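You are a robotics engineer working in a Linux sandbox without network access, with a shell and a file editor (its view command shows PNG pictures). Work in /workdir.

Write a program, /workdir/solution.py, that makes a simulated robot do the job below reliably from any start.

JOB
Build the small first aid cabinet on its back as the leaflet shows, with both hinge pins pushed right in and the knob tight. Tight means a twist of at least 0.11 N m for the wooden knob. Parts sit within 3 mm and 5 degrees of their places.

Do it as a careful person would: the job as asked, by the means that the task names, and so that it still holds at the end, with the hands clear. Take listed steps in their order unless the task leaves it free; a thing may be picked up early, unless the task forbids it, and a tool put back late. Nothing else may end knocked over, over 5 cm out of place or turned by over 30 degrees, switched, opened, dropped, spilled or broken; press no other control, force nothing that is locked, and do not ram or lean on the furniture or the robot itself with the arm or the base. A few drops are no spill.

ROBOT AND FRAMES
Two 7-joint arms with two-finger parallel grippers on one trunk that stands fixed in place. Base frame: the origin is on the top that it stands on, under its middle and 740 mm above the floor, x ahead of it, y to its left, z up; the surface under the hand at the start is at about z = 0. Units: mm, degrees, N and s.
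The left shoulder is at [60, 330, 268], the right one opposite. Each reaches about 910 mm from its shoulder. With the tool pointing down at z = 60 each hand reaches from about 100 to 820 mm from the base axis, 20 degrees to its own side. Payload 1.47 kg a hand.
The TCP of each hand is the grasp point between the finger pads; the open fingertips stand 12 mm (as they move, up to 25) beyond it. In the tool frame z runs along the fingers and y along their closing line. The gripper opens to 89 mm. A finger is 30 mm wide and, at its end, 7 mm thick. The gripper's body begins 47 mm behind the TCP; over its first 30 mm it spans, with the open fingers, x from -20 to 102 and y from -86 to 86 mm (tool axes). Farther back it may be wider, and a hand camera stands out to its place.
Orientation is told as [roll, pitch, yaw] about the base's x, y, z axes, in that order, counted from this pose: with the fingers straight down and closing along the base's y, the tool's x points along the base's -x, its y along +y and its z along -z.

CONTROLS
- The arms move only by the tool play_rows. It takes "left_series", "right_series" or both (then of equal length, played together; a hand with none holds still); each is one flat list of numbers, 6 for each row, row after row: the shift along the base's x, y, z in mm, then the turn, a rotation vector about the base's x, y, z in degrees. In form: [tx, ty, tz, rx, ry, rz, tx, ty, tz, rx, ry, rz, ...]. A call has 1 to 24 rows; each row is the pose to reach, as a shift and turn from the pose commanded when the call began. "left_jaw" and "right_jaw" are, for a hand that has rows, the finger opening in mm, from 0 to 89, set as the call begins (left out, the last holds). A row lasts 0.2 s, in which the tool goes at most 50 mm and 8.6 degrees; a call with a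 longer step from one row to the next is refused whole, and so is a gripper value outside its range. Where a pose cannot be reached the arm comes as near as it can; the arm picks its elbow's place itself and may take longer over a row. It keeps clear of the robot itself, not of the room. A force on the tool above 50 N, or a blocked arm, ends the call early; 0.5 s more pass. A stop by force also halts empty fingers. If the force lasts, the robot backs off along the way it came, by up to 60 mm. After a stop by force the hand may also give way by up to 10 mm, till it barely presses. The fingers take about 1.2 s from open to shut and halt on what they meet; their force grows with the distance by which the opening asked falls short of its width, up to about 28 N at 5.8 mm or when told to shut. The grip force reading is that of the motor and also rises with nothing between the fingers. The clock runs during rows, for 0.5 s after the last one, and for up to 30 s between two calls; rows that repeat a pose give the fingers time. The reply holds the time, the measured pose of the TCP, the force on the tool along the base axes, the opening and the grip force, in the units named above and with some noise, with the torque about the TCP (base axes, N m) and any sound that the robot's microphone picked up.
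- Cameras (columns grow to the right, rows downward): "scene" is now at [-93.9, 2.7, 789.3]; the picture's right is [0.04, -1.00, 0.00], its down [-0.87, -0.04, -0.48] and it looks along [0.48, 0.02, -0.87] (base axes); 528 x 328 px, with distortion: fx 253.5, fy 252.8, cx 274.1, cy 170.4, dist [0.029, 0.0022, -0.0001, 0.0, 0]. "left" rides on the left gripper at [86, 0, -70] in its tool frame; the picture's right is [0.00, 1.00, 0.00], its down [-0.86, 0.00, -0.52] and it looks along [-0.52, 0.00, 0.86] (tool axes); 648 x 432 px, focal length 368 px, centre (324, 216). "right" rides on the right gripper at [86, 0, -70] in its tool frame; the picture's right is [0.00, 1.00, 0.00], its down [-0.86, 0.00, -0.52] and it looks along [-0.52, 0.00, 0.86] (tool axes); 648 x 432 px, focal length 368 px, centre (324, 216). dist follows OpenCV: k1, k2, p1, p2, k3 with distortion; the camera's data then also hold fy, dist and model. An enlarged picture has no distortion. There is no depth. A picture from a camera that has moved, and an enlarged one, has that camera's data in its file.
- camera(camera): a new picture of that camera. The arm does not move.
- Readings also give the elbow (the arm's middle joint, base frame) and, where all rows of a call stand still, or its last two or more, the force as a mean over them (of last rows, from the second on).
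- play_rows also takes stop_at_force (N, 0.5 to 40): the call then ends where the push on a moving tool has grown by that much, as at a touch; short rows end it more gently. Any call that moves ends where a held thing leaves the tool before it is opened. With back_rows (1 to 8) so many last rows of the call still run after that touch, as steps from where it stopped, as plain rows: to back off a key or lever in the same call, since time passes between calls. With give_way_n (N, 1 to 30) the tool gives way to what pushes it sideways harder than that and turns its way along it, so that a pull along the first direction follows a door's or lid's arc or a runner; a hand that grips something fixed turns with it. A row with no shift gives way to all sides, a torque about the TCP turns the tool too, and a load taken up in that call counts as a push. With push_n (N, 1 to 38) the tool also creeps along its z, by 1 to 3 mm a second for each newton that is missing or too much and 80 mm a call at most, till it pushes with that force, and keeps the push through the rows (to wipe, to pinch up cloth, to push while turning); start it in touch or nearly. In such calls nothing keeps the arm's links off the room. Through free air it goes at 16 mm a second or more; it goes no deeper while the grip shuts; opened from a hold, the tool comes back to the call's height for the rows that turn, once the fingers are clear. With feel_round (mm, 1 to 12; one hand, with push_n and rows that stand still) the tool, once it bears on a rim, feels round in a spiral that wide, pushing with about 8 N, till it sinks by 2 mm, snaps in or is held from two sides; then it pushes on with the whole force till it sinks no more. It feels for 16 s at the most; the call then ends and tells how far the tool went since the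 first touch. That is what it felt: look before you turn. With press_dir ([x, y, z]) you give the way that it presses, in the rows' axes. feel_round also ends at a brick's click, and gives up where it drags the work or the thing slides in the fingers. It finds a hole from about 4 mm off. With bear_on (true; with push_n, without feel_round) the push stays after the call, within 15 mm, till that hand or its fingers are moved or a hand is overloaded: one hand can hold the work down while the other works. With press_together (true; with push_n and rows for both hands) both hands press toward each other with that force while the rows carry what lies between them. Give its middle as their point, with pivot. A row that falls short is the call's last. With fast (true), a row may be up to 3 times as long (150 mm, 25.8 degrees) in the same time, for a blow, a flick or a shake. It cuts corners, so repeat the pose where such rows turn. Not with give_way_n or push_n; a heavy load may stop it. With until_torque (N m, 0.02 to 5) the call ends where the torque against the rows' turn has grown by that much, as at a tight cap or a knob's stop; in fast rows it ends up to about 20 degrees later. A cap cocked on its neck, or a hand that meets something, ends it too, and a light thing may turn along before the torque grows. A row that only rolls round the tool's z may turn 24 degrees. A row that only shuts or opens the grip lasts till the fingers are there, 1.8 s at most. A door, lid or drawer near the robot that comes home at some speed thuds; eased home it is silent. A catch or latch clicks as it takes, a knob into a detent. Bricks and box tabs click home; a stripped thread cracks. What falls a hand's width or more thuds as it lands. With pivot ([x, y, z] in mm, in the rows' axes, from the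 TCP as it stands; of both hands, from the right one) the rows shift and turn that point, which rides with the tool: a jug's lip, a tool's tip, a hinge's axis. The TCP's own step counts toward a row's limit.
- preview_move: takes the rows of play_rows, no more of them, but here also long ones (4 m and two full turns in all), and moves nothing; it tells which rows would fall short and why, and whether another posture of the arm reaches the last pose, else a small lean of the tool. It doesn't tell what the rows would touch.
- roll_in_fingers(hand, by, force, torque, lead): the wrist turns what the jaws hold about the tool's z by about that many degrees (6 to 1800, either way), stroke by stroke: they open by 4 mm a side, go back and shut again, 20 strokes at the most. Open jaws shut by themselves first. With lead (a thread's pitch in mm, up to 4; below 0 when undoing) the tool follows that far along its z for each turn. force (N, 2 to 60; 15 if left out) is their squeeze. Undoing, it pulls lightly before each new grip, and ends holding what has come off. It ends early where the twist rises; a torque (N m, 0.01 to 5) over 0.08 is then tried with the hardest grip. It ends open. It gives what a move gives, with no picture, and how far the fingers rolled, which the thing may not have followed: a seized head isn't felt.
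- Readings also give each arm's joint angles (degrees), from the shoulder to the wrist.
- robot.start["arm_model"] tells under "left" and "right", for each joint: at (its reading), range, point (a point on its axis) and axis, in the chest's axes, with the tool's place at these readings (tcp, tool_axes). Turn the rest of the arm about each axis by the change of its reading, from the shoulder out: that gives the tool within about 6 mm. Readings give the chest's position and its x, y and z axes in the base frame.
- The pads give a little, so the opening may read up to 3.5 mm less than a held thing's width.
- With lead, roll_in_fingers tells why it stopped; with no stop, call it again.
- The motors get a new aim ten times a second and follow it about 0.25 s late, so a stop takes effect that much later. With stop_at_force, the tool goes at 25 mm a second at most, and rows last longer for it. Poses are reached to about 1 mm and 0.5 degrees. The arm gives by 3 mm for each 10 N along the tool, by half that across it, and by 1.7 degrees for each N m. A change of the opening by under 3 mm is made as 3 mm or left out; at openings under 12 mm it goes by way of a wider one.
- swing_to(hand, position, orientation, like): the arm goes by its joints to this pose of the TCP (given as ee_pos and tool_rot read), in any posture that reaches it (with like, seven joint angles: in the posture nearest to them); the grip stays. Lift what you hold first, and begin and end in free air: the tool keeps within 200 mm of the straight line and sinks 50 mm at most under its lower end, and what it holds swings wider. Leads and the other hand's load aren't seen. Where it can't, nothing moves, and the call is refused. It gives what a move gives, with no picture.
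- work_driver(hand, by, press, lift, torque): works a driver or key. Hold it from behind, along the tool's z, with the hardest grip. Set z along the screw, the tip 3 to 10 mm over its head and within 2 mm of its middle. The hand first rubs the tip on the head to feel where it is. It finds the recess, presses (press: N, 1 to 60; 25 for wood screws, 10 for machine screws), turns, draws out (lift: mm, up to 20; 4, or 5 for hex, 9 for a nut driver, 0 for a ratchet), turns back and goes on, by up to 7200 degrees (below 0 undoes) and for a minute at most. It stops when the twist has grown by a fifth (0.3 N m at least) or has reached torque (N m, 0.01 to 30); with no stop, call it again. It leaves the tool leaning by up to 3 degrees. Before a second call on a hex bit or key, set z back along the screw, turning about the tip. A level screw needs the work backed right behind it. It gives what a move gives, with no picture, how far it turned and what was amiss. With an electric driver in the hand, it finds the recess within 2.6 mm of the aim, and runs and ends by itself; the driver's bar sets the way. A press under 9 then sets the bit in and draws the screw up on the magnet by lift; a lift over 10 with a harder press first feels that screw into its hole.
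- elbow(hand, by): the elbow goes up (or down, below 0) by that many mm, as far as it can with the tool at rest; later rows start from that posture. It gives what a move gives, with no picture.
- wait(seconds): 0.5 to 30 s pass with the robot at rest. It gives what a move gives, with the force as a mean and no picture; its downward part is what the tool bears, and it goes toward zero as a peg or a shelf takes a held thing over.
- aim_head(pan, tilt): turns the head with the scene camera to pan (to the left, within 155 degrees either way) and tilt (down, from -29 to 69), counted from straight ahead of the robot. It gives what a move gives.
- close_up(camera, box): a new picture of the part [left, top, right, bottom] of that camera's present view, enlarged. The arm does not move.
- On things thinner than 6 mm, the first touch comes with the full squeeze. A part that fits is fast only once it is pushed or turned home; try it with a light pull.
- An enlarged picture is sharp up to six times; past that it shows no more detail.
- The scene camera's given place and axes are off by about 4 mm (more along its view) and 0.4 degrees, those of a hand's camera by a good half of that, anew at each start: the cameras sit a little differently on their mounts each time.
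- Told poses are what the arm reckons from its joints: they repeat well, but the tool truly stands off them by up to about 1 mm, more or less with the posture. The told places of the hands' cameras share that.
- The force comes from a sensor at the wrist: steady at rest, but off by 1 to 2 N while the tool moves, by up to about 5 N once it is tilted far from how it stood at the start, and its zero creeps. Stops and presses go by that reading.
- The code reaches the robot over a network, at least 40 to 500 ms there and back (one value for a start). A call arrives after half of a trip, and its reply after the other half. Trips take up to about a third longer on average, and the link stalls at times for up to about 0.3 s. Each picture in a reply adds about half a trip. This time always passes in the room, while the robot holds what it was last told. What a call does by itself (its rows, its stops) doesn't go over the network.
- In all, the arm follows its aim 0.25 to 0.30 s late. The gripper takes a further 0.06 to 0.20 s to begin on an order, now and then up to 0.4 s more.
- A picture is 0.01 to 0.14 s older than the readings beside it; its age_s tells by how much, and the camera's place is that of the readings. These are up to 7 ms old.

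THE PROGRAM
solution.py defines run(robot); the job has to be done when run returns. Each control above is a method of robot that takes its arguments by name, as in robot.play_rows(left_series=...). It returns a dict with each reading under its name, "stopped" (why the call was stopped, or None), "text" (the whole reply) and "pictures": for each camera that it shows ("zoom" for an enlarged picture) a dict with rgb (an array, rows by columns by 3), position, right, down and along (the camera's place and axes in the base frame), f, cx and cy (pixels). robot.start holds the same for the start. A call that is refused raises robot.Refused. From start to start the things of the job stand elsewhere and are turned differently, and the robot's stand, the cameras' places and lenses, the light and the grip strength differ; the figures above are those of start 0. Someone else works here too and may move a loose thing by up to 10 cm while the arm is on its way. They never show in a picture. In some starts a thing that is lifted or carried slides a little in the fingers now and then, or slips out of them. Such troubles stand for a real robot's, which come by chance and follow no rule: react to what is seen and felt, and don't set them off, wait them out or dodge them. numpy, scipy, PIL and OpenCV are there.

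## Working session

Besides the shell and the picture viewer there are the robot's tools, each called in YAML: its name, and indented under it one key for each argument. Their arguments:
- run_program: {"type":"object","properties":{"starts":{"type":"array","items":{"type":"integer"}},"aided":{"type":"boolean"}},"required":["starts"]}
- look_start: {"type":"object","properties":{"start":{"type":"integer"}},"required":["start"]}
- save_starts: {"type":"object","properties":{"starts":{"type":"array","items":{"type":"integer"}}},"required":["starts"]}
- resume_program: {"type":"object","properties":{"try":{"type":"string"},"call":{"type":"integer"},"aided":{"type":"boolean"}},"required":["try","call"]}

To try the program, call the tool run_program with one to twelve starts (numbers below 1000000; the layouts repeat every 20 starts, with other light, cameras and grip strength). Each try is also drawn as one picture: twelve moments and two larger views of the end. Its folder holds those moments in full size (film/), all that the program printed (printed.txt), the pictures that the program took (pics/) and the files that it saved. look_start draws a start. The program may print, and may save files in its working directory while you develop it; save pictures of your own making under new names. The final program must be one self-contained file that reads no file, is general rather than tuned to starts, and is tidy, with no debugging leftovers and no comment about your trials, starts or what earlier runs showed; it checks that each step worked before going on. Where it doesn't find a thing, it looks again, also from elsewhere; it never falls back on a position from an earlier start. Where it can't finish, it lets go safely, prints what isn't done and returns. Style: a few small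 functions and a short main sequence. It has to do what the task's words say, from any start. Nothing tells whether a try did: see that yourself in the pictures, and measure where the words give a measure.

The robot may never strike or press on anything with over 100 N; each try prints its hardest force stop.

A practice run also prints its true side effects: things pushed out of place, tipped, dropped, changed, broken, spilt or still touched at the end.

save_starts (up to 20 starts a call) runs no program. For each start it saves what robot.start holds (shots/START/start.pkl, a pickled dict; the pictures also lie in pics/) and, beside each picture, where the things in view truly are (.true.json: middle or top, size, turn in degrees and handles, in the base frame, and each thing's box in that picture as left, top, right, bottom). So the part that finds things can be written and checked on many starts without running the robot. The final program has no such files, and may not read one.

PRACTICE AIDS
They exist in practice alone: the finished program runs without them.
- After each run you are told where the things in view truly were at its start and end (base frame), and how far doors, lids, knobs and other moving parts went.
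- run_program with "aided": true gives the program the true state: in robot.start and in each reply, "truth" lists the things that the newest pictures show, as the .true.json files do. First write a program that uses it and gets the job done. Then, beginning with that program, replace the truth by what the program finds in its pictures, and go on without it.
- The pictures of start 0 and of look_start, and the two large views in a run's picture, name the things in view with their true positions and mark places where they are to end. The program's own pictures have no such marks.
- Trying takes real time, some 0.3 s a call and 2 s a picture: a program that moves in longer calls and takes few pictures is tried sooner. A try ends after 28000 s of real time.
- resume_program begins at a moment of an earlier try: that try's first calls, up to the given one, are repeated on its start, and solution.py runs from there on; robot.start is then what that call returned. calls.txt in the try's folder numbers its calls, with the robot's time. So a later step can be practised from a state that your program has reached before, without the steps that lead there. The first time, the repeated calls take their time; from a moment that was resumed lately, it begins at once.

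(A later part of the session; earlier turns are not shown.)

```bash
cd /workdir/dev; wc -l p*.py devtools.py; cat p0_head.py p1_shapes.py
```

```text
   65 p0_head.py
  121 p1_shapes.py
  156 p2_vision.py
  148 p3_hands.py
  420 p4_job.py
   20 pk.py
  102 devtools.py
 1032 total
"""Builds the first aid cabinet of the leaflet, lying on its back.

Every part is found by fitting its outline to pictures of the hand cameras. A pose is a 4 x 4
matrix in mm. A part's origin is the middle of its top face, with x along its length and z up.
"""
import itertools
from dataclasses import dataclass

import cv2
import numpy as np
from scipy.spatial.transform import Rotation


class Trouble(Exception):
    """A step did not work."""


# ---------------------------------------------------------------- poses

def pose(x=0.0, y=0.0, z=0.0, yaw=0.0, pitch=0.0, roll=0.0):
    T = np.eye(4)
    T[:3, :3] = Rotation.from_euler("xyz", [roll, pitch, yaw], degrees=True).as_matrix()
    T[:3, 3] = x, y, z
    return T


def nudge(step):
    """The pose for a shift and a rotation vector in degrees."""
    T = pose(*step[:3])
    T[:3, :3] = Rotation.from_rotvec(step[3:], degrees=True).as_matrix()
    return T


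def as_step(T):
    return np.r_[T[:3, 3], Rotation.from_matrix(T[:3, :3]).as_rotvec(degrees=True)]


def inv(T):
    return np.linalg.inv(T)


def apply(T, points):
    return np.asarray(points, float) @ T[:3, :3].T + T[:3, 3]


def yaw_of(T):
    return np.degrees(np.arctan2(T[1, 0], T[0, 0]))


def wrap(angle):
    return (angle + 180) % 360 - 180


def level(T):
    return pose(*T[:3, 3], yaw_of(T))


def distance(T, point):
    """How far a pose is from a point, seen from above."""
    return np.linalg.norm(T[:2, 3] - point[:2])


def unit(v):
    return v / np.maximum(np.linalg.norm(v, axis=-1, keepdims=True), 1e-9)


# ---------------------------------------------------------------- shapes of the parts

# Weights of red, green and blue under which a material is brighter than what is around it.
PALE, RED, GREEN = (0.5, 0.5, 0), (1.5, -1.5, 0), (-0.5, 1, 0)
BRASS, STEEL, SHINY = (0, 1, -1.5), (-0.7, 0, 1), (1, 0, -0.4)


def edge(a, b, out, tint, gap=4.0):
    """Rows of [point, tangent, outward direction, tint] along a straight edge."""
    a, b = np.array(a, float), np.array(b, float)
    count = max(2, round(np.linalg.norm(b - a) / gap))
    points = a + (b - a) * ((np.arange(count) + 1) / (count + 1))[:, None]
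    return np.c_[points, np.tile(np.r_[unit(b - a), out, tint], (count, 1))]


def outline(corners, z=0.0, tint=PALE, gap=4.0):
    """The rim of a level face, anticlockwise round the material."""
    corners = np.c_[corners, np.full(len(corners), z)]
    return np.vstack([edge(a, b, np.cross(unit(b - a), (0, 0, 1)), tint, gap)
                      for a, b in zip(corners, np.roll(corners, -1, 0))])


def rectangle(length, width, x=0.0, y=0.0):
    return [(x + i * length / 2, y + j * width / 2) for i, j in ((-1, -1), (1, -1), (1, 1), (-1, 1))]


def block(length, width, top, foot, x=0.0, y=0.0):
    return [(x - length / 2, y - width / 2, foot), (x + length / 2, y + width / 2, top)]


class Shape:
    """What shows of a part (fixed edges, and contours that depend on the eye) and what it hides."""

    def __init__(self, edges, blocks, contours=()):
        self.edges = np.vstack([np.zeros((0, 12)), *edges])
        self.blocks, self.contours = np.array(blocks, float), contours

    def seen_from(self, eye):
        return np.vstack([self.edges, *(contour(eye) for contour in self.contours)])


def board(length, thick, height, cuts=(), cut_width=13, cut_depth=5, extra=()):
    """A board on edge, with grooves or notches at the given places in its +y face."""
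    corners = rectangle(length, thick)
    for x in sorted(cuts, reverse=True):
        a, b, c, d = rectangle(cut_width, cut_depth, x, (thick - cut_depth) / 2)
        corners[-1:-1] = c, b, a, d
    return Shape([outline(corners, gap=3)], [block(length, thick, 0, -height), *extra])


def turned(profile, tint, frame=np.eye(4)):
    """The contour, for any eye, of a round piece given by (radius, z) from foot to top."""
    profile = np.array(profile, float)
    normals = unit(np.diff(profile, axis=0))[:, ::-1] * (1, -1)
    angles = np.linspace(0, 2 * np.pi, 36, endpoint=False)
    radial = np.c_[np.cos(angles), np.sin(angles), 0 * angles]

    def contour(eye):
        eye = apply(inv(frame), eye)
        facing = [n[0] * (radial @ eye - r) + n[1] * (eye[2] - z) > 0 for (r, z), n in zip(profile, normals)]
        rows = []
        for i, (r, z) in enumerate(profile[1:-1]):
            n = normals[i] + normals[i + 1]
            rim = np.c_[r * radial + (0, 0, z), np.cross((0, 0, 1), radial), n[0] * radial + (0, 0, n[1]), [tint] * 36]
            rows.append(rim[facing[i] != facing[i + 1]])
        for (r, z), (r2, z2), n in zip(profile, profile[1:], normals):
            cosine = (r * n[0] - n[1] * (eye[2] - z)) / (n[0] * np.hypot(*eye[:2]) + 1e-9)
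            for turn in (-1, 1) if abs(cosine) < 1 else ():
                out = pose(yaw=np.degrees(np.arctan2(eye[1], eye[0]) + turn * np.arccos(cosine)))[:3, 0]
                rows.append(edge(r * out + (0, 0, z), r2 * out + (0, 0, z2), out, tint, gap=1.5))
        return carried(frame, np.vstack(rows))
    return contour


def bar(length, width, height, tint):
    """The contour, for any eye above it, of a square bar."""
    rim = outline(rectangle(length, width), tint=tint, gap=3)

    def contour(eye):
        rows = rim.copy()
        rows[np.sum((eye - rim[:, :3]) * rim[:, 6:9], 1) > 0, 2] -= height
        return rows
    return contour


def carried(T, rows):
    return np.c_[apply(T, rows[:, :3]), rows[:, 3:6] @ T[:3, :3].T, rows[:, 6:9] @ T[:3, :3].T, rows[:, 9:]]


END_X, SHELF_X, RAIL_X, SIDE_Y = (-126, 126), (-42, 42), (-100, -16, 68), 83
GROOVES = END_X + SHELF_X
MORTISES = [rectangle(41, 13, x, y)[::-1] for x in (-85, 85) for y in (-SIDE_Y, SIDE_Y)]

PANEL = Shape([outline(c) for c in [rectangle(280, 190), *MORTISES]], [block(280, 190, 0, -12)])
HINGE_SIDE = board(280, 12, 66, GROOVES + RAIL_X, extra=[block(18, 14, 12, -18, x, -13) for x in (-131, 131)])
PLAIN_SIDE = board(280, 12, 66, GROOVES + tuple(-x for x in RAIL_X))
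END_BOARD = board(163, 12, 66)
SHELF = board(163, 12, 58, [0], 10, 4)
DIVIDER = board(79, 9, 50)
RAIL = Shape([], [block(163, 12, 0, -12)], [bar(163, 12, 12, RED)])
CROSS = [apply(pose(yaw=yaw), (x, y, 0))[:2] for yaw in (0, 90, 180, 270) for x, y in ((33, -11), (33, 11), (11, 11))]
DOOR = Shape([outline(rectangle(280, 178)), outline(rectangle(200, 104)[::-1]), outline(CROSS, 12, GREEN),
              *(edge((x + 9 * s, -90, 2), (x + 9 * s, -97, 2), (s, 0, 0), SHINY, 1) for x in (-112.5, 112.5) for s in (-1, 1))],
             [*(block(280, 37, 0, -12, 0, y) for y in (-70.5, 70.5)), *(block(40, 178, 0, -12, x) for x in (-120, 120)),
              block(66, 22, 12, 0), block(22, 66, 12, 0),
              *(block(18, 36, 2, -12, x, -85) for x in (-112.5, 112.5))])
KNOB = Shape([], [block(21, 21, -4, -14)], [turned([(0, -14), (15, -14), (15, -4), (0, 0)], RED),
                                           turned([(0, -30), (9, -30), (9, -14)], RED)])
PIN = Shape([], [block(14, 8, 4, -4, 7.5)], [turned([(0, 0), (5, 0), (6, 1), (6, 14), (5, 15), (0, 15)], BRASS, pose(pitch=90)),
                                            turned([(0, -39), (1.2, -39), (2.5, -35), (2.5, 0)], STEEL, pose(pitch=90))])


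def joined(parts):
    """One shape from (shape, pose) pairs that stand square to each other."""
    edges, blocks = [], []
    for shape, T in parts:
        edges.append(carried(T, shape.edges))
        blocks.extend(np.sort(apply(T, shape.blocks), axis=1))
    return Shape(edges, blocks)
```

```bash
cd /workdir/dev; cat p2_vision.py
```

```text
# ---------------------------------------------------------------- seeing

class Picture:
    """A picture with its camera's pose, and the (pose, blocks) of the fingers in front of it."""

    def __init__(self, data, camera, screens=()):
        self.rgb = data["rgb"].astype(np.float32)
        self.f, self.centre = data["f"], np.array([data["cx"], data["cy"]]) - 0.5
        self.camera, self.screens = camera, list(screens)

    def project(self, points):
        p = apply(inv(self.camera), points)
        return self.centre + self.f * p[..., :2] / np.maximum(p[..., 2:], 1)

    def colours(self, uv):
        return cv2.remap(self.rgb, uv.astype(np.float32), None, cv2.INTER_LINEAR, borderMode=cv2.BORDER_REPLICATE)

    def shows(self, points, screens=()):
        """Which of the points are in the picture and behind none of the blocks."""
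        uv = self.project(points)
        clear = np.all((uv > 3) & (uv < np.array(self.rgb.shape[1::-1]) - 4), axis=1)
        for T, blocks in [*self.screens, *screens]:
            eye = apply(inv(T), self.camera[:3, 3])
            rays = apply(inv(T), points) - eye + 1e-9
            ends = (blocks - eye)[:, :, None] / rays
            enter, leave = ends.min(1).max(2), ends.max(1).min(2)
            clear &= ~np.any((enter < leave) & (leave > 0) & (enter < 1 - 1.5 / np.linalg.norm(rays, axis=1)), axis=0)
        return clear


def edges_in_view(pic, shape, T, screens):
    rows = shape.seen_from(apply(inv(T), pic.camera[:3, 3]))
    return rows[pic.shows(apply(T, rows[:, :3]), [(T, shape.blocks), *screens])]


def likeness(shape, T, pic, screens=(), pick=np.min):
    """The share of the lengthwise or of the crosswise edges, as picked, that show where the pose has them."""
    rows = edges_in_view(pic, shape, T, screens)
    if not len(rows):
        return 0.0
    across = rows[:, None, :3] + np.array([-2.1, -1.4, -0.7, 0.7, 1.4, 2.1])[:, None] * rows[:, None, 6:9]
    colours = pic.colours(pic.project(apply(T, across)))
    values = np.einsum("nsc,nc->ns", colours, rows[:, 9:])
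    step = (values[:, :3].mean(1) - values[:, 3:].mean(1)) / (colours[:, :3].mean((1, 2)) + 40)
    facing = rows[:, 6:8] ** 2
    return pick(np.clip(step / 0.15, 0, 1) @ facing / (facing.sum(0) + 0.5))


def match_edges(pic, shape, T, reach, screens):
    """For the shape's edge points in view: the point, the outward normal in the picture,
    the pixels by which the edge truly lies farther out, and its contrast."""
    rows = edges_in_view(pic, shape, T, screens)
    if not len(rows):
        return np.zeros((0, 3)), np.zeros((0, 2)), np.zeros(0), np.zeros(0)
    points = apply(T, rows[:, :3])
    uv = pic.project(points)
    along, out = (pic.project(apply(T, rows[:, :3] + rows[:, k:k + 3])) - uv for k in (3, 6))
    normal = unit(along)[:, ::-1] * (1, -1)
    normal *= np.where(np.sum(normal * out, 1) < 0, -1, 1)[:, None]
    width = np.clip(reach * pic.f / np.linalg.norm(points - pic.camera[:3, 3], axis=1), 2, 30)
    steps = np.arange(-width.max() - 4, width.max() + 4, 0.5)
    lines = uv[:, None] + steps[:, None] * normal[:, None]
    colours = sum(pic.colours(lines + k * along[:, None]) for k in (-0.8, -0.4, 0, 0.4, 0.8)) / 5
    drop, light_drop = (-cv2.GaussianBlur(np.gradient(np.einsum("nsc,nc->ns", c, rows[:, 9:]), axis=1), (0, 1), 1.2)
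                        for c in (7 * colours, colours ** 2.4))
    peak = (drop[:, 1:-1] >= drop[:, :-2]) & (drop[:, 1:-1] > drop[:, 2:]) & (abs(steps[1:-1]) < width[:, None] + 0.5)
    merit = np.where(peak, drop[:, 1:-1], 0) * np.exp(-0.5 * (steps[1:-1] / width[:, None]) ** 2)
    i, k = np.arange(len(rows)), merit.argmax(1) + 1
    contrast = np.where(merit.max(1) > 0, drop[i, k], 0)
    # A blurred edge is centred where the light, not the pixel value, falls fastest.
    k = np.clip(k, 3, len(steps) - 4)
    k += np.argmax([light_drop[i, k + j] for j in range(-2, 3)], axis=0) - 2
    before, top, after = (light_drop[i, k + j] for j in (-1, 0, 1))
    offset = steps[k] + 0.25 * np.clip((after - before) / np.maximum(2 * top - before - after, 1e-6), -1, 1)
    return points, normal, offset, contrast


def edge_slopes(pic, points, normal, frame):
    """How each edge point moves along its normal when the frame that carries it is nudged."""
    p = apply(inv(pic.camera), points)
    grad = np.c_[normal, -np.sum(normal * p[:, :2], 1) / p[:, 2]] * pic.f / p[:, 2:]
    grad = grad @ pic.camera[:3, :3].T @ frame[:3, :3]
    return np.c_[grad, np.radians(np.cross(apply(inv(frame), points), grad))]


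def edge_weights(offset, contrast, slack):
    return np.clip((contrast - 5) / 25, 0, 1) / (1 + (offset / slack) ** 2) ** 2


def fit(shape, guess, pic, spread, screens=(), reach=4.0):
    """The pose near the guess that suits the picture best, and its likeness.
    spread is how far the guess may be off along and about its own axes."""
    T, bleed = guess, 0.0
    prior = np.diag(1 / np.r_[spread, 0.1] ** 2)
    for now in np.geomspace(reach, 0.5, 9):
        points, normal, offset, contrast = match_edges(pic, shape, T, now, screens)
        scale = pic.f / np.linalg.norm(points - pic.camera[:3, 3], axis=1)
        J = np.c_[edge_slopes(pic, points, normal, T), np.ones(len(points))]
        w = edge_weights(offset - bleed, contrast, np.maximum(0.8 * now * scale, 0.8))
        step = np.linalg.solve(prior + J.T @ (J * w[:, None]),
                               J.T @ (w * (offset - bleed)) - prior @ np.r_[as_step(inv(guess) @ T), bleed])
        T, bleed = T @ nudge(step[:6]), bleed + step[6]
    return T, likeness(shape, T, pic, screens)


def search(shape, height, pic, count=8, cell=2.0, span=300):
    """Level poses at a given height where a picture shows outlines like the shape's."""
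    eye, along = pic.camera[:3, 3], pic.camera[:3, 2]
    middle = eye + along * (height - eye[2]) / along[2]
    steps = np.arange(-span, span, cell)
    grid = middle + np.stack([*np.meshgrid(steps, steps), np.zeros((len(steps),) * 2)], -1)
    colours = pic.colours(pic.project(grid))
    shown = pic.shows(grid.reshape(-1, 3)).reshape(grid.shape[:2])
    rows = shape.seen_from(np.array([0, 0, 400.0]))
    rows = rows[abs(rows[:, 2]) < 5]
    facing = unit(rows[:, 6:8]) ** 2
    weights = facing @ facing.sum(0) ** -0.7
    answers = {}
    for tint in set(map(tuple, rows[:, 9:])):
        slope = np.stack([cv2.Scharr(colours @ np.float32(tint), -1, *d) / 16 for d in ((1, 0), (0, 1))], -1)
        size = np.linalg.norm(slope, axis=-1)
        for k in range(24):
            answer = np.clip(-unit(slope) @ pose(yaw=15 * k)[:2, 0], 0, 1) ** 6 * size / (size + 20) * shown
            answers[tint, k] = np.pad(cv2.blur(answer.astype(np.float32), (2, 2)), 100)
    best, best_yaw = np.zeros((2, *shown.shape), np.float32)
    for yaw in np.arange(0, 360, np.clip(np.degrees(1.5 * cell / abs(rows[:, 0]).max()), 1.5, 15)):
        total = np.zeros_like(best)
        for row, weight in zip(carried(pose(yaw=yaw), rows), weights):
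            j, i = np.round(row[:2] / cell).astype(int) + 100
            answer = answers[tuple(row[9:]), round(np.degrees(np.arctan2(row[7], row[6])) / 15) % 24]
            cv2.scaleAdd(answer[i:i + len(steps), j:j + len(steps)], weight, total, total)
        best_yaw[total > best] = yaw
        best = np.maximum(best, total)
    peaks = np.argwhere(best == cv2.dilate(best, np.ones((13, 13))))
    return [pose(*grid[i, j], best_yaw[i, j]) for i, j in sorted(peaks, key=lambda p: -best[p[0], p[1]])[:count]]


def fit_mount(shape, guess, pics):
    """The error in the camera's pose that makes its pictures of one level shape agree, and that shape's pose."""
    T, error, told = guess, np.eye(4), [pic.camera for pic in pics]
    prior = np.diag(1 / np.array([20, 20, 0.5, 0.1, 0.1, 5, 3, 3, 3, 0.3, 0.3, 0.3]) ** 2)
    for reach in np.geomspace(8, 1, 10):
        H, g = prior.copy(), -prior @ np.r_[as_step(inv(guess) @ T), as_step(error)]
        for pic in pics:
            points, normal, offset, contrast = match_edges(pic, shape, T, reach, [])
            J = np.c_[edge_slopes(pic, points, normal, T), -edge_slopes(pic, points, normal, pic.camera)]
            w = 0.1 * edge_weights(offset, contrast, reach)
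            H += J.T @ (J * w[:, None])
            g += J.T @ (w * offset)
        step = np.linalg.solve(H, g)
        T, error = T @ nudge(step[:6]), error @ nudge(step[6:])
        for pic, camera in zip(pics, told):
            pic.camera = camera @ error
    return error, T
```

```bash
cd /workdir/dev; cat p3_hands.py
```

```text
# ---------------------------------------------------------------- hands

TRAVEL_HEIGHT = 190


def camera_pose(data):
    T = pose(*data["position"])
    T[:3, :3] = Rotation.from_matrix(np.c_[data["right"], data["down"], data["along"]]).as_matrix()
    return T


def finger_reach(opening):
    """How far the fingertips stand beyond the grasp point."""
    return np.interp(opening, [12, 30, 45, 60, 70, 89], [25.2, 25, 23.8, 21, 18.5, 12])


class Hand:
    """One arm. Its pose has z up along the fingers, y along their closing line, and the camera towards -x."""

    def __init__(self, robot, name):
        self.robot, self.name, self.side = robot, name, 1 if name == "left" else -1
        self.shoulder = np.array([60, 330 * self.side])
        self.reading = robot.start
        self.mount = inv(self.now()) @ camera_pose(robot.start["pictures"][name])
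        self.part = self.held = self.taken_at = None  # what it holds, how, and from where

    def read(self, key):
        return np.array(self.reading[f"{self.name}_{key}"])

    def now(self):
        return pose(*self.read("ee_pos"), *self.read("tool_rot")[::-1])

    def gap(self, goal):
        """The largest of the mm and degrees by which the hand is off a pose."""
        return np.abs(as_step(inv(goal) @ self.now())).max()

    def outward(self, T):
        """The direction from the shoulder to a pose."""
        return np.degrees(np.arctan2(*(T[:2, 3] - self.shoulder)[::-1]))

    def twist(self, T):
        """How far the wrist is from the middle of its range at a pose."""
        return wrap(yaw_of(T) - self.outward(T) - 180)

    def between(self, start, goal, share):
        """A pose on the straight way to a goal, with the wrist turning within its range."""
        first, last = (self.outward(T) + 180 + self.twist(T) for T in (start, goal))
        lean = pose(yaw=-first) @ start
        tilt = as_step(pose(yaw=-last) @ goal @ inv(lean))[3:]
        T = pose(yaw=first + share * (last - first)) @ nudge(np.r_[0, 0, 0, share * tilt]) @ lean
        T[:3, 3] = start[:3, 3] + share * (goal - start)[:3, 3]
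        return T

    def line(self, start, goal, stride, turn=7.0):
        half = as_step(inv(start) @ self.between(start, goal, 0.5))
        count = int(2 * max(np.linalg.norm(half[:3]) / stride, np.linalg.norm(half[3:]) / turn)) + 1
        return [self.between(start, goal, (i + 1) / count) for i in range(count)]

    def route(self, goal):
        """The corners of a way up, over everything on the table, and down to a goal."""
        return [pose(z=max(TRAVEL_HEIGHT - T[2, 3], 0)) @ T for T in (self.now(), goal)] + [goal]

    def series(self, poses):
        now = self.now()
        rows = [np.r_[(T - now)[:3, 3], as_step(T @ inv(now))[3:]] for T in poses]
        return {f"{self.name}_series": np.round(rows, 2).ravel().tolist()}

    def reaches(self, goal, *further):
        corners = [self.now(), *self.route(goal), *further]
        path = [T for a, b in zip(corners, corners[1:]) for T in self.line(a, b, 200, 60)]
        try:
            return "short" not in self.robot.preview_move(**self.series(path))["text"]
        except self.robot.Refused:
            return False

    def play(self, poses, **options):
        """Goes through the poses, a row each; tells whether that was stopped."""
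        self.reading = self.robot.play_rows(**self.series(poses), **options)
        if self.part and self.read("grip_width") < self.part.width - 4:
            name, self.part = self.part.name, None
            raise Trouble(f"the {name} slipped out of the fingers")
        return bool(self.reading["stopped"])

    def move(self, goal, stride=40.0, settle=2):
        """A straight move through free air."""
        path = self.line(self.now(), goal, stride) + [goal] * settle
        for i in range(0, len(path), 22):
            poses = path[i:i + 22]
            if self.play(poses) or self.gap(poses[-1]) > 8:
                raise Trouble(f"the {self.name} hand does not get through")

    def push(self, shift, force, stride=5.0):
        """A slow shift that ends where it meets that force; tells whether it did."""
        goal = pose(*shift) @ self.now()
        stride = max(stride, np.linalg.norm(shift) / 21)
        return self.play(self.line(self.now(), goal, stride) + [goal], stop_at_force=force)

    def peck(self, start, shift, force, stride=1.5):
        """A push from a pose close by. The arm makes no tiny steps, hence the detour."""
        detour = pose(z=4) @ start @ pose(yaw=1.5)
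        path = self.line(start, pose(*shift) @ start, stride)
        return self.play([*self.line(self.now(), detour, 40), start, start, *path, path[-1]], stop_at_force=force)

    def shift_load(self, goal, stride=40.0):
        self.move(goal @ inv(self.held), stride)

    def offset(self, target):
        """Where the load is, along and about the axes of its target."""
        return as_step(inv(target) @ self.now() @ self.held)

    def travel(self, goal):
        for T in self.route(goal):
            if T is goal or self.gap(T) > 2:
                self.move(T, settle=2 * (T is goal))

    def park(self):
        aside = pose(330, 440 * self.side, 300, 90 * self.side)
        if self.gap(aside) > 5:
            self.travel(aside)

    def grip(self, opening):
        self.play([self.now()], **{f"{self.name}_jaw": float(opening)})
        return float(self.read("grip_width"))

    def let_go(self):
        part, self.part = self.part, None
        self.grip(part.width + 8)
        self.move(pose(z=60) @ self.now(), stride=20)

    def look(self):
        half = self.read("grip_width") / 2
        fingers = [block(34, 18, 47, -finger_reach(2 * half) - 2, 0, s * (half + 8)) for s in (-1, 1)]
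        links = [block(36, 28, 47, 8, 0, s * (half + 13)) for s in (-1, 1)]
        self.reading = self.robot.camera(camera=self.name)
        return Picture(self.reading["pictures"][self.name], self.now() @ self.mount, [(self.now(), np.array(fingers + links))])

    def light_across_fingers(self, heights):
        """Places along the closing line, and at which of them a new picture shows other than the black finger fronts."""
        across, pic = np.arange(-14, 14, 0.05), self.look()
        red = pic.colours(pic.project(apply(self.now(), [[(-15, y, z) for y in across] for z in heights])))[..., 0]
        return across, red > 1.5 * np.percentile(red, 10) + 11

    def viewpoint(self, target, away, yaw, tilt=10.0):
        """The pose from which the camera looks at a point, tilt degrees forward of straight down."""
        T = pose(yaw=yaw * self.side, pitch=31 - tilt)
        T[:3, 3] = target - apply(T @ self.mount, (0, 0, away))
        return T
```

```bash
cd /workdir/dev; cat p4_job.py
```

```text
# ---------------------------------------------------------------- finding things

@dataclass
class Part:
    name: str
    shape: Shape
    area: tuple            # where the search begins, at the height of the waiting part's origin
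    sure: float            # the likeness that counts as found
    width: float           # between the fingers
    grasp: tuple           # the grasp point's x and z from the origin, along the hand's axes
    depth: float           # how far it goes into its place
    height: float          # at which it is carried, above the back panel
    gates: list            # the places over the back panel that its way leads through; it turns at the last
    alike: tuple = (0,)    # turns that leave it the same


LOOSE = 4, 4, 0.3, 0.1, 0.05, 2
LOOKOUTS = [(0, 0, 90), (0, 0, 180), (0, -110, 90), (0, 110, 90), (110, 0, 180), (-80, 0, 135),
            (80, -160, 135), (80, 160, 135), (0, -220, 180), (0, 220, 180)]


def sightings(hand, shape, area, sure, skip=0):
    """Yields the poses at which the shape shows, from one lookout after the other."""
    points = shape.seen_from(np.array([0, 0, 400.0]))[:, :3]
    away = min(280 + np.ptp(points[:, 0]), 420)
    for x, y, yaw in np.roll(LOOKOUTS, -skip, axis=0):
        view = hand.viewpoint(np.add(area, (x, y, 0)), away, yaw)
        if hand.reaches(view):
            hand.travel(view)
            pic = hand.look()
            fits = [max((fit(shape, guess @ pose(yaw=turn), pic, LOOSE) for turn in (0, 180)), key=lambda f: f[1])
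                    for guess in search(shape, area[2], pic)]
            yield [level(T) for T, like in sorted(fits, key=lambda f: -f[1])
                   if like > sure and pic.shows(apply(T, points)).mean() > 0.8]


def find(hand, cabinet, part, count, skip):
    """The pose of a loose part; of several, the one farthest from the cabinet."""
    hand.grip(89)
    found = []
    for poses in sightings(hand, part.shape, part.area, part.sure, skip):
        for T in poses:
            if not cabinet.covers(T[:3, 3] * (1, 1, 0)) and all(distance(T, other[:3, 3]) > 10 for other in found):
                found.append(T)
        if len(found) >= count:
            break
    if not found:
        raise Trouble(f"no {part.name} is to be seen")
    return max(found[:count], key=lambda T: abs(apply(inv(cabinet.pose), T[:3, 3])[1]))


class Cabinet:
    """What is built so far, and the pose of its back panel."""

    def __init__(self):
        self.parts, self.pose = [(PANEL, np.eye(4))], pose(350, 0, 12, -90)

    def covers(self, points, margin=4):
        """Whether any of the points is in or under something that is built."""
        low, high = joined(self.parts).blocks.swapaxes(0, 1)
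        p = apply(inv(self.pose), points).reshape(-1, 1, 3)
        return np.any(np.all(p < high + margin, -1) & np.all((p > low - margin)[..., :2], -1))

    def locate(self, hand):
        top = max(place[2, 3] for _, place in self.parts)
        shape = joined([(shape, pose(z=-top) @ place) for shape, place in self.parts])
        for poses in sightings(hand, shape, self.pose[:3, 3] + (0, 0, top), 0.5):
            if poses:
                turn = 180 * (abs(wrap(yaw_of(poses[0]) - yaw_of(self.pose))) > 90)
                self.pose = poses[0] @ pose(z=-top, yaw=turn)
                return
        raise Trouble("the cabinet is not to be seen")

    def refit(self, hand, pic, spread=(3, 3, 0.2, 0.05, 0.05, 1)):
        """Brings the pose up to date from a close picture; tells how well that shows the cabinet."""
        load = [(hand.now() @ hand.held, hand.part.shape.blocks)] if hand.part else []
        T, like = fit(joined(self.parts), self.pose, pic, spread, load)
        if likeness(joined(self.parts), T, pic, load, np.max) > 0.2:
            self.pose = pose(*T[:2, 3], self.pose[2, 3], yaw_of(T))
        return like


def calibrate(hand, cabinet):
    """Learns how the camera sits on the hand from pictures of the bare back panel."""
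    cabinet.locate(hand)
    pics = []
    for x, y, away, yaw, tilt in [(-60, 0, 340, 45, 5), (70, 30, 300, 45, 25), (0, 60, 280, 130, 15),
                                  (-70, 0, 300, 180, 25), (70, -20, 330, 180, 10), (0, -50, 300, 240, 20)]:
        hand.move(hand.viewpoint(apply(cabinet.pose, (x * hand.side, y, 0)), away, yaw, tilt))
        pics.append(hand.look())
    error, T = fit_mount(PANEL, cabinet.pose, pics)
    if min(likeness(PANEL, T, pic) for pic in pics) < 0.6:
        raise Trouble("the pictures of the back panel disagree")
    hand.mount, cabinet.pose = hand.mount @ error, level(T)
    hand.grip(0)
    hand.move(hand.viewpoint(cabinet.pose[:3, 3], 200, 180))
    across, light = hand.light_across_fingers([-18])
    hand.mount = pose(y=-np.clip(across[~light[0]][[0, -1]].mean(), -3, 3)) @ hand.mount


# ---------------------------------------------------------------- taking and carrying things

def hand_points():
    """Points on the outside of a hand that is ready to grip a rail."""
    heights = np.r_[-25:35:4, 35:43, 60]
    widths = np.interp(heights, [-25, -18, 12, 16, 35, 42, 60], [18, 25, 25, 30, 46, 63, 56])
    flanks = [(x, s * y, z) for x in (-18, 0, 18) for s in (-1, 1) for y, z in zip(widths, heights)]
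    return flanks + list(itertools.product(range(-102, 0, 10), range(-40, 41, 10), [45]))


def grasp_at(part, turn):
    return pose(yaw=turn) @ pose(part.grasp[0], 0, part.grasp[1])


def leaning(angle):
    """Leans a hand about the lower of its fingertips, as it grips a rail or a pin."""
    tip = pose(0, -10 * np.sign(angle), -5)
    return tip @ pose(roll=angle) @ inv(tip)


def way(cabinet, part, T, goal):
    """The corners of a low way: up from T, through the part's gates, round, and on to above the goal."""
    gates, goal = [cabinet.pose @ pose(*gate) for gate in part.gates], cabinet.pose @ goal
    height = max(cabinet.pose[2, 3] + part.height, T[2, 3] + 10)
    return [pose(*spot[:2, 3], height, yaw_of(U)) for U, spots in ((T, [T, *gates]), (goal, [gates[-1], goal])) for spot in spots]


def straddle(hand, part, T, grasp):
    """Lowers the open fingers round a part after a last look; gives the pose at which that showed it."""
    hand.travel(pose(z=65) @ T @ grasp @ pose(-20))
    hand.grip(part.width + 10)
    T, like = fit(part.shape, T, hand.look(), LOOSE)
    if like < 0.35:
        raise Trouble(f"the {part.name} is not where it was seen")
    hand.move(pose(z=55) @ level(T) @ grasp)
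    hand.push((0, 0, -55), 6)
    if hand.gap(level(T) @ grasp) > 2.5:
        raise Trouble(f"the fingers met something beside the {part.name}")
    return level(T)


def take(hand, part, T, grasp):
    T = straddle(hand, part, T, grasp)
    if abs(hand.grip(0) - part.width) > 2:
        hand.grip(part.width + 10)
        raise Trouble(f"the fingers missed the {part.name}")
    held = inv(hand.now()) @ T
    hand.held = pose(held[0, 3], 0, held[2, 3], 180 * round(yaw_of(held) / 180), -np.degrees(np.arcsin(held[2, 0])))
    hand.part, hand.taken_at = part, hand.now() @ hand.held


def slide_of_board(hand):
    """How far a board has slid down in the fingers: the lower it hangs, the narrower it looks between them."""
    heights = np.arange(-14, 12, 2)
    across, light = hand.light_across_fingers(heights)
    between = np.maximum.accumulate(~light, 1) & np.maximum.accumulate(~light[:, ::-1], 1)[:, ::-1]
    spans = np.ptp(across) * np.mean(light & between, 1) / (70 - heights)
    return min(hand.part.width / max(np.percentile(spans, 75), 0.01) - 70 - hand.part.grasp[1], 40)


def carry(hand, corners):
    """Takes the load slowly through the corners, and higher by as much as it is seen to have slid."""
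    slid = 0
    for corner in corners:
        for _ in range(12):
            goal = pose(z=slid) @ corner @ inv(hand.held)
            if hand.gap(goal) < 2:
                break
            path = hand.line(hand.now(), goal, 6, 6)[:22]
            hand.play(path + path[-1:], stop_at_force=15 if corner is corners[0] else 4)
            more = slide_of_board(hand) - slid if hand.part.grasp[1] < 0 else 0
            if more > 5:
                hand.move(pose(z=more) @ hand.now(), stride=6)
                slid += more
        else:
            raise Trouble(f"the {hand.part.name} does not get through")


def fetch(hands, cabinet, part, T, place, aside=np.eye(4)):
    """Brings a part to above and aside of its place, in the manner that turns a wrist least.
    Gives the hand, and the place with the part turned as it is held."""
    turns, rolls = ((0,), (0, 4, -4, 8, -8, 12, -12)) if part.shape is PIN else ((0, 180), (0,))
    for (hand, other), roll in itertools.product((hands, hands[::-1]), rolls):
        other.park()
        ways = [(leaning(roll) @ grasp_at(part, turn), P, way(cabinet, part, T, P @ aside))
                for turn in turns for P in (place @ pose(yaw=same) for same in part.alike)]
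        for grasp, P, corners in sorted(ways, key=lambda w: max(abs(hand.twist(U @ w[0])) for U in w[2])):
            if not cabinet.covers(apply(T @ grasp, hand_points())) and hand.reaches(*(U @ grasp for U in [T, *corners])):
                take(hand, part, T, grasp)
                carry(hand, way(cabinet, part, hand.taken_at, P @ aside))
                return hand, P
    raise Trouble(f"no hand can bring the {part.name}")


def rake(hands, cabinet, part, T):
    """Draws a rail that lies too near the cabinet away from it, with a leaning hand."""
    for angle, hand, turn in itertools.product((6, -6, 12, -12, 17, -17, 21, -21, 25, -25), hands, (0, 180)):
        rim = pose(0, -6 * np.sign(angle), -12)
        grasp = rim @ pose(roll=angle) @ inv(rim) @ pose(z=12 * np.sin(np.radians(abs(angle)))) @ grasp_at(part, turn)
        if not cabinet.covers(apply(T @ grasp, hand_points())) and abs(hand.twist(T @ grasp)) < 140:
            hands[hand is hands[0]].park()
            if hand.reaches(T @ grasp):
                straddle(hand, part, T, grasp)
                hand.push(-50 * np.sign(angle) * T[:3, 1], 6)
                raise Trouble("the rail had to be drawn clear of the cabinet")


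def put_back(hand):
    """Sets what the hand holds down where it came from."""
    if hand.part:
        hand.push((0, 0, 70), 15)
        hand.travel(pose(z=45) @ hand.taken_at @ inv(hand.held))
        hand.push((0, 0, -50), 5)
        hand.let_go()


# ---------------------------------------------------------------- putting things in

def line_up(hand, cabinet, sure=0.5):
    """Brings the cabinet's pose up to date with a look past the load."""
    over = inv(cabinet.pose) @ hand.now()
    for _ in range(2):
        hand.grip(0)
        if cabinet.refit(hand, hand.look()) > sure:
            return
        cabinet.locate(hand)
        hand.travel(cabinet.pose @ over)
    raise Trouble("the cabinet does not show from close by")


def touch_down(hand, rest, force=2):
    """Lowers the load till it rests at a pose; that tells how low it hangs, even if it has slid in the fingers."""
    hand.shift_load(pose(z=max(hand.offset(rest)[2], 12)) @ rest, stride=8)
    if not hand.push((0, 0, -hand.offset(rest)[2] - 6), force, stride=1.8):
        raise Trouble(f"the {hand.part.name} meets nothing")
    hand.held = pose(z=-hand.offset(rest)[2]) @ hand.held


def probe(hand, mouth, tries=25):
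    """Pecks at the likeliest spots round a pose till the load sinks; each miss makes its surroundings less likely."""
    spots = np.mgrid[-3:3.1:0.2, -2:2.1:0.2, -0.4:0.41:0.2].reshape(3, -1).T
    odds = np.exp(-0.5 * np.sum((spots / (1.0, 0.6, 0.2)) ** 2, axis=1))
    for _ in range(tries):
        x, y, yaw = spots[odds.argmax()]
        hand.peck(mouth @ pose(x, y, 2.5, yaw) @ inv(hand.held), (0, 0, -7.5), 2)
        now = hand.offset(mouth)
        if now[2] < -3.5:
            return True
        odds *= 1 - 0.85 * np.exp(-0.5 * np.sum(((spots - now[[0, 1, 5]]) / (0.5, 0.4, 0.3)) ** 2, axis=1))
    return False


def insert(hand, cabinet, place):
    """Lets the load straight down into its place, and presses it home."""
    part = hand.part
    for _ in range(3):
        view = inv(cabinet.pose) @ hand.now()
        line_up(hand, cabinet)
        target = cabinet.pose @ place
        touch_down(hand, target @ pose(0, 4, part.depth))
        if probe(hand, target @ pose(z=part.depth)):
            hand.push((0, 0, -hand.offset(target)[2] - 4), 8)
            if hand.offset(target)[2] < 2:
                return
        hand.push((0, 0, part.depth + 10 - hand.offset(target)[2]), 15)
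        hand.move(cabinet.pose @ view, stride=8)
    raise Trouble(f"the {part.name} does not go in")


def check(hand, cabinet, part, place):
    """Lets go, and looks from one side whether the part sits in its place."""
    hand.let_go()
    hand.grip(60)
    hand.move(pose(z=20) @ hand.now() @ pose(y=60 * np.sign(apply(inv(hand.now()), cabinet.pose[:3, 3])[1])))
    pic = hand.look()
    cabinet.parts.append((part.shape, place))
    cabinet.refit(hand, pic)
    screens = [(cabinet.pose, joined(cabinet.parts).blocks)]
    T, _ = fit(part.shape, cabinet.pose @ place, pic, (1.5, 1.5, 1, 0.05, 0.3, 0.5), screens, reach=2)
    like = likeness(part.shape, T, pic, screens, np.max)


def fit_board(hands, cabinet, part, place, T):
    beside = pose(y=30 * (len(cabinet.parts) < 3))  # a side would hide its own mortises
    hand, place = fetch(hands, cabinet, part, T, place, beside)
    insert(hand, cabinet, place)
    return hand, place


def fit_rail(hands, cabinet, part, place, T):
    if all(cabinet.covers(apply(T @ grasp_at(part, turn), hand_points())) for turn in (0, 180)):
        rake(hands, cabinet, part, T)
    return fit_board(hands, cabinet, part, place, T)


def fit_door(hands, cabinet, part, place, T):
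    """With the door ajar and aslant, one knuckle feels for the side's; then the other comes down and the door is laid flat."""
    def hinged(x, lift, ajar=14, slant=0):
        knuckle = pose(121.5, -97, 72)
        return cabinet.pose @ knuckle @ pose(x, roll=ajar) @ pose(z=lift, pitch=slant) @ inv(knuckle) @ place

    hand, _ = fetch(hands, cabinet, part, T, place, pose(y=18))
    line_up(hand, cabinet, sure=0.1)
    touch_down(hand, cabinet.pose @ place @ pose(y=18), force=5)
    hand.push((0, 0, 15), 15)
    hand.shift_load(hinged(-3.5, 20, slant=3), stride=8)
    if hand.push(-15 * hinged(0, 0)[:3, 2], 3, stride=2.2) or not hand.push(9 * cabinet.pose[:3, 0], 2, stride=1.2):
        raise Trouble("the door's knuckle does not find the side's")
    x = apply(inv(cabinet.pose) @ hand.now() @ hand.held, (121.5, -97, -6))[0] - 121.5
    rows = [*(hinged(x + 0.4, 5, slant=slant) for slant in (2.5, 2, 1.5, 1, 0.5, 0, 0)),
            *(hinged(x - 0.5, lift) for lift in (4, 3, 2, 1)), *(hinged(x - 0.5, 1, ajar) for ajar in range(12, -1, -2))]
    hand.play([U @ inv(hand.held) for U in rows], stop_at_force=8)
    hand.push((0, 0, -4), 4, stride=1.2)
    if hand.offset(cabinet.pose @ place)[2] > 2:
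        raise Trouble("the door does not lie flat")
    return hand, place


def fit_pin(hands, cabinet, part, place, T):
    """Pushes a pin through the knuckles in short strokes, watching that the cabinet stays put."""
    hand, _ = fetch(hands, cabinet, part, T, place, pose(-10))
    view = inv(cabinet.pose) @ hand.now() @ hand.held
    for y, z in 1.4 * np.array([(0, 0), (0, 1), (0, -1), (1, 0), (-1, 0), (0, 2), (0, -2), (0, 3), (0, 4), (0, 5)]):
        line_up(hand, cabinet, sure=0.3)
        out, axis = 43, (cabinet.pose @ place)[:3, 0]
        hand.shift_load(pose(*58 * axis) @ cabinet.pose @ view, stride=8)
        hand.peck(cabinet.pose @ place @ pose(out + 2, y, z) @ inv(hand.held), -2 * axis, 5)
        for _ in range(10):
            stopped = hand.push(-axis * min(15, out + 3), 4, stride=2.2)
            cabinet.refit(hand, hand.look(), (5, 0.02, 0.2, 0.02, 0.02, 0.01))
            before, out = out, hand.offset(cabinet.pose @ place)[0]
            if out < 1 and (stopped or out < -1):
                return hand, place
            if out > before - 1:
                break
        hand.push(axis * (48 - out), 15)
        hand.push((0, 0, view[2, 3] - place[2, 3]), 15)
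        hand.shift_load(cabinet.pose @ view, stride=8)
    raise Trouble("the pin does not go in")


def fit_knob(hands, cabinet, part, place, T):
    """Sets the knob on the door's stud and turns it till it is tight."""
    hand, place = fetch(hands, cabinet, part, pose(*T[:3, 3], 90), place @ pose(yaw=100))
    insert(hand, cabinet, pose(z=6) @ place)
    hand.part = None
    for _ in range(6):
        hand.reading = hand.robot.roll_in_fingers(hand=hand.name, by=1800, force=15, torque=0.16, lead=1.0)
        if hand.reading["stopped"]:
            break
        hand.shift_load(cabinet.pose @ place @ pose(z=hand.offset(cabinet.pose @ place)[2]))
    hand.part = part
    return hand, place


# ---------------------------------------------------------------- the job

STAND = 330, 290
HINGE_PART = Part("hinge side", HINGE_SIDE, (*STAND, 79), 0.88, 12, (0, -16), 11, 104, [(-190, -SIDE_Y), (0, -SIDE_Y)])
PLAIN_PART = Part("plain side", PLAIN_SIDE, (*STAND, 79), 0.88, 12, (0, -16), 11, 104, [(0, -SIDE_Y)])
END_PART = Part("end board", END_BOARD, (*STAND, 79), 0.8, 12, (0, -16), 66, 147, [(-140, 0)], (0, 180))
SHELF_PART = Part("shelf", SHELF, (*STAND, 71), 0.8, 12, (0, -14), 66, 139, [(-140, 0)])
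DIVIDER_PART = Part("divider", DIVIDER, (320, -470, 55), 0.68, 9, (0, -10), 58, 131, [(140, 0)], (0, 180))
RAIL_PART = Part("rail", RAIL, (190, -20, 12), 0.8, 12, (0, 14.5), 12, 92, [(0, 0)], (0, 180))
DOOR_PART = Part("door", DOOR, (360, -280, 30), 0.75, 66, (0, 19), 12, 104, [(0, 18)])
PIN_PART = Part("hinge pin", PIN, (240, -450, 13), 0.68, 12, (18, 20), 39, 106, [(110, -70)])
KNOB_PART = Part("knob", KNOB, (480, -420, 30), 0.78, 30, (0, 9), 6, 136, [(0, 70.5)])

# In the leaflet's order: the hand that looks for the part, how it goes in, the part, and its place.
STEPS = [("left", fit_board, PLAIN_PART, pose(0, SIDE_Y, 66, 180)),
         ("left", fit_board, HINGE_PART, pose(0, -SIDE_Y, 66)),
         *(("left", fit_board, END_PART, pose(x, 0, 66, 90)) for x in END_X[::-1]),
         *(("left", fit_board, SHELF_PART, pose(x, 0, 58, 90 * np.sign(x))) for x in SHELF_X),
         ("right", fit_board, DIVIDER_PART, pose(0, 0, 50)),
         *(("right", fit_rail, RAIL_PART, pose(x, 0, 66, 90)) for x in RAIL_X),
         ("right", fit_door, DOOR_PART, pose(0, 0, 78)),
         ("right", fit_pin, PIN_PART, pose(140, -97, 72)),
         ("right", fit_pin, PIN_PART, pose(-140, -97, 72, 180)),
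         ("right", fit_knob, KNOB_PART, pose(0, 70.5, 108))]


def persist(hands, action, attempts=8):
    """Tries an action again, with empty hands, as long as it meets trouble."""
    for attempt in range(attempts):
        try:
            for hand in hands:
                put_back(hand)
                hand.travel(hand.route(hand.now())[0])
            hands[1].park()
            return action(attempt)
        except (Trouble, hands[0].robot.Refused) as trouble:
            last = trouble
    raise Trouble(last)


def add(hands, cabinet, step, count, attempt):
    _, put_in, part, place = step
    hand, place = put_in(hands, cabinet, part, place, find(hands[0], cabinet, part, count, attempt))
    check(hand, cabinet, part, place)


def run(robot):
    left, right = Hand(robot, "left"), Hand(robot, "right")
    pairs = {"left": (left, right), "right": (right, left)}
    cabinet, to_do = Cabinet(), list(STEPS)
    try:
        for hands in ((right, left), (left, right)):
            persist(hands, lambda attempt: calibrate(hands[0], cabinet))
        while to_do:
            hands, count = pairs[to_do[0][0]], sum(step[2] is to_do[0][2] for step in to_do)
            persist(hands, lambda attempt: add(hands, cabinet, to_do[0], count, attempt))
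            del to_do[0]
    except Trouble as trouble:
        print(f"Stopped: {trouble}. Not done: {', '.join(step[2].name for step in to_do)}.")
    try:
        persist((right, left), lambda attempt: right.park())
    except Trouble as trouble:
        print(f"The hands are not put aside: {trouble}.")
```

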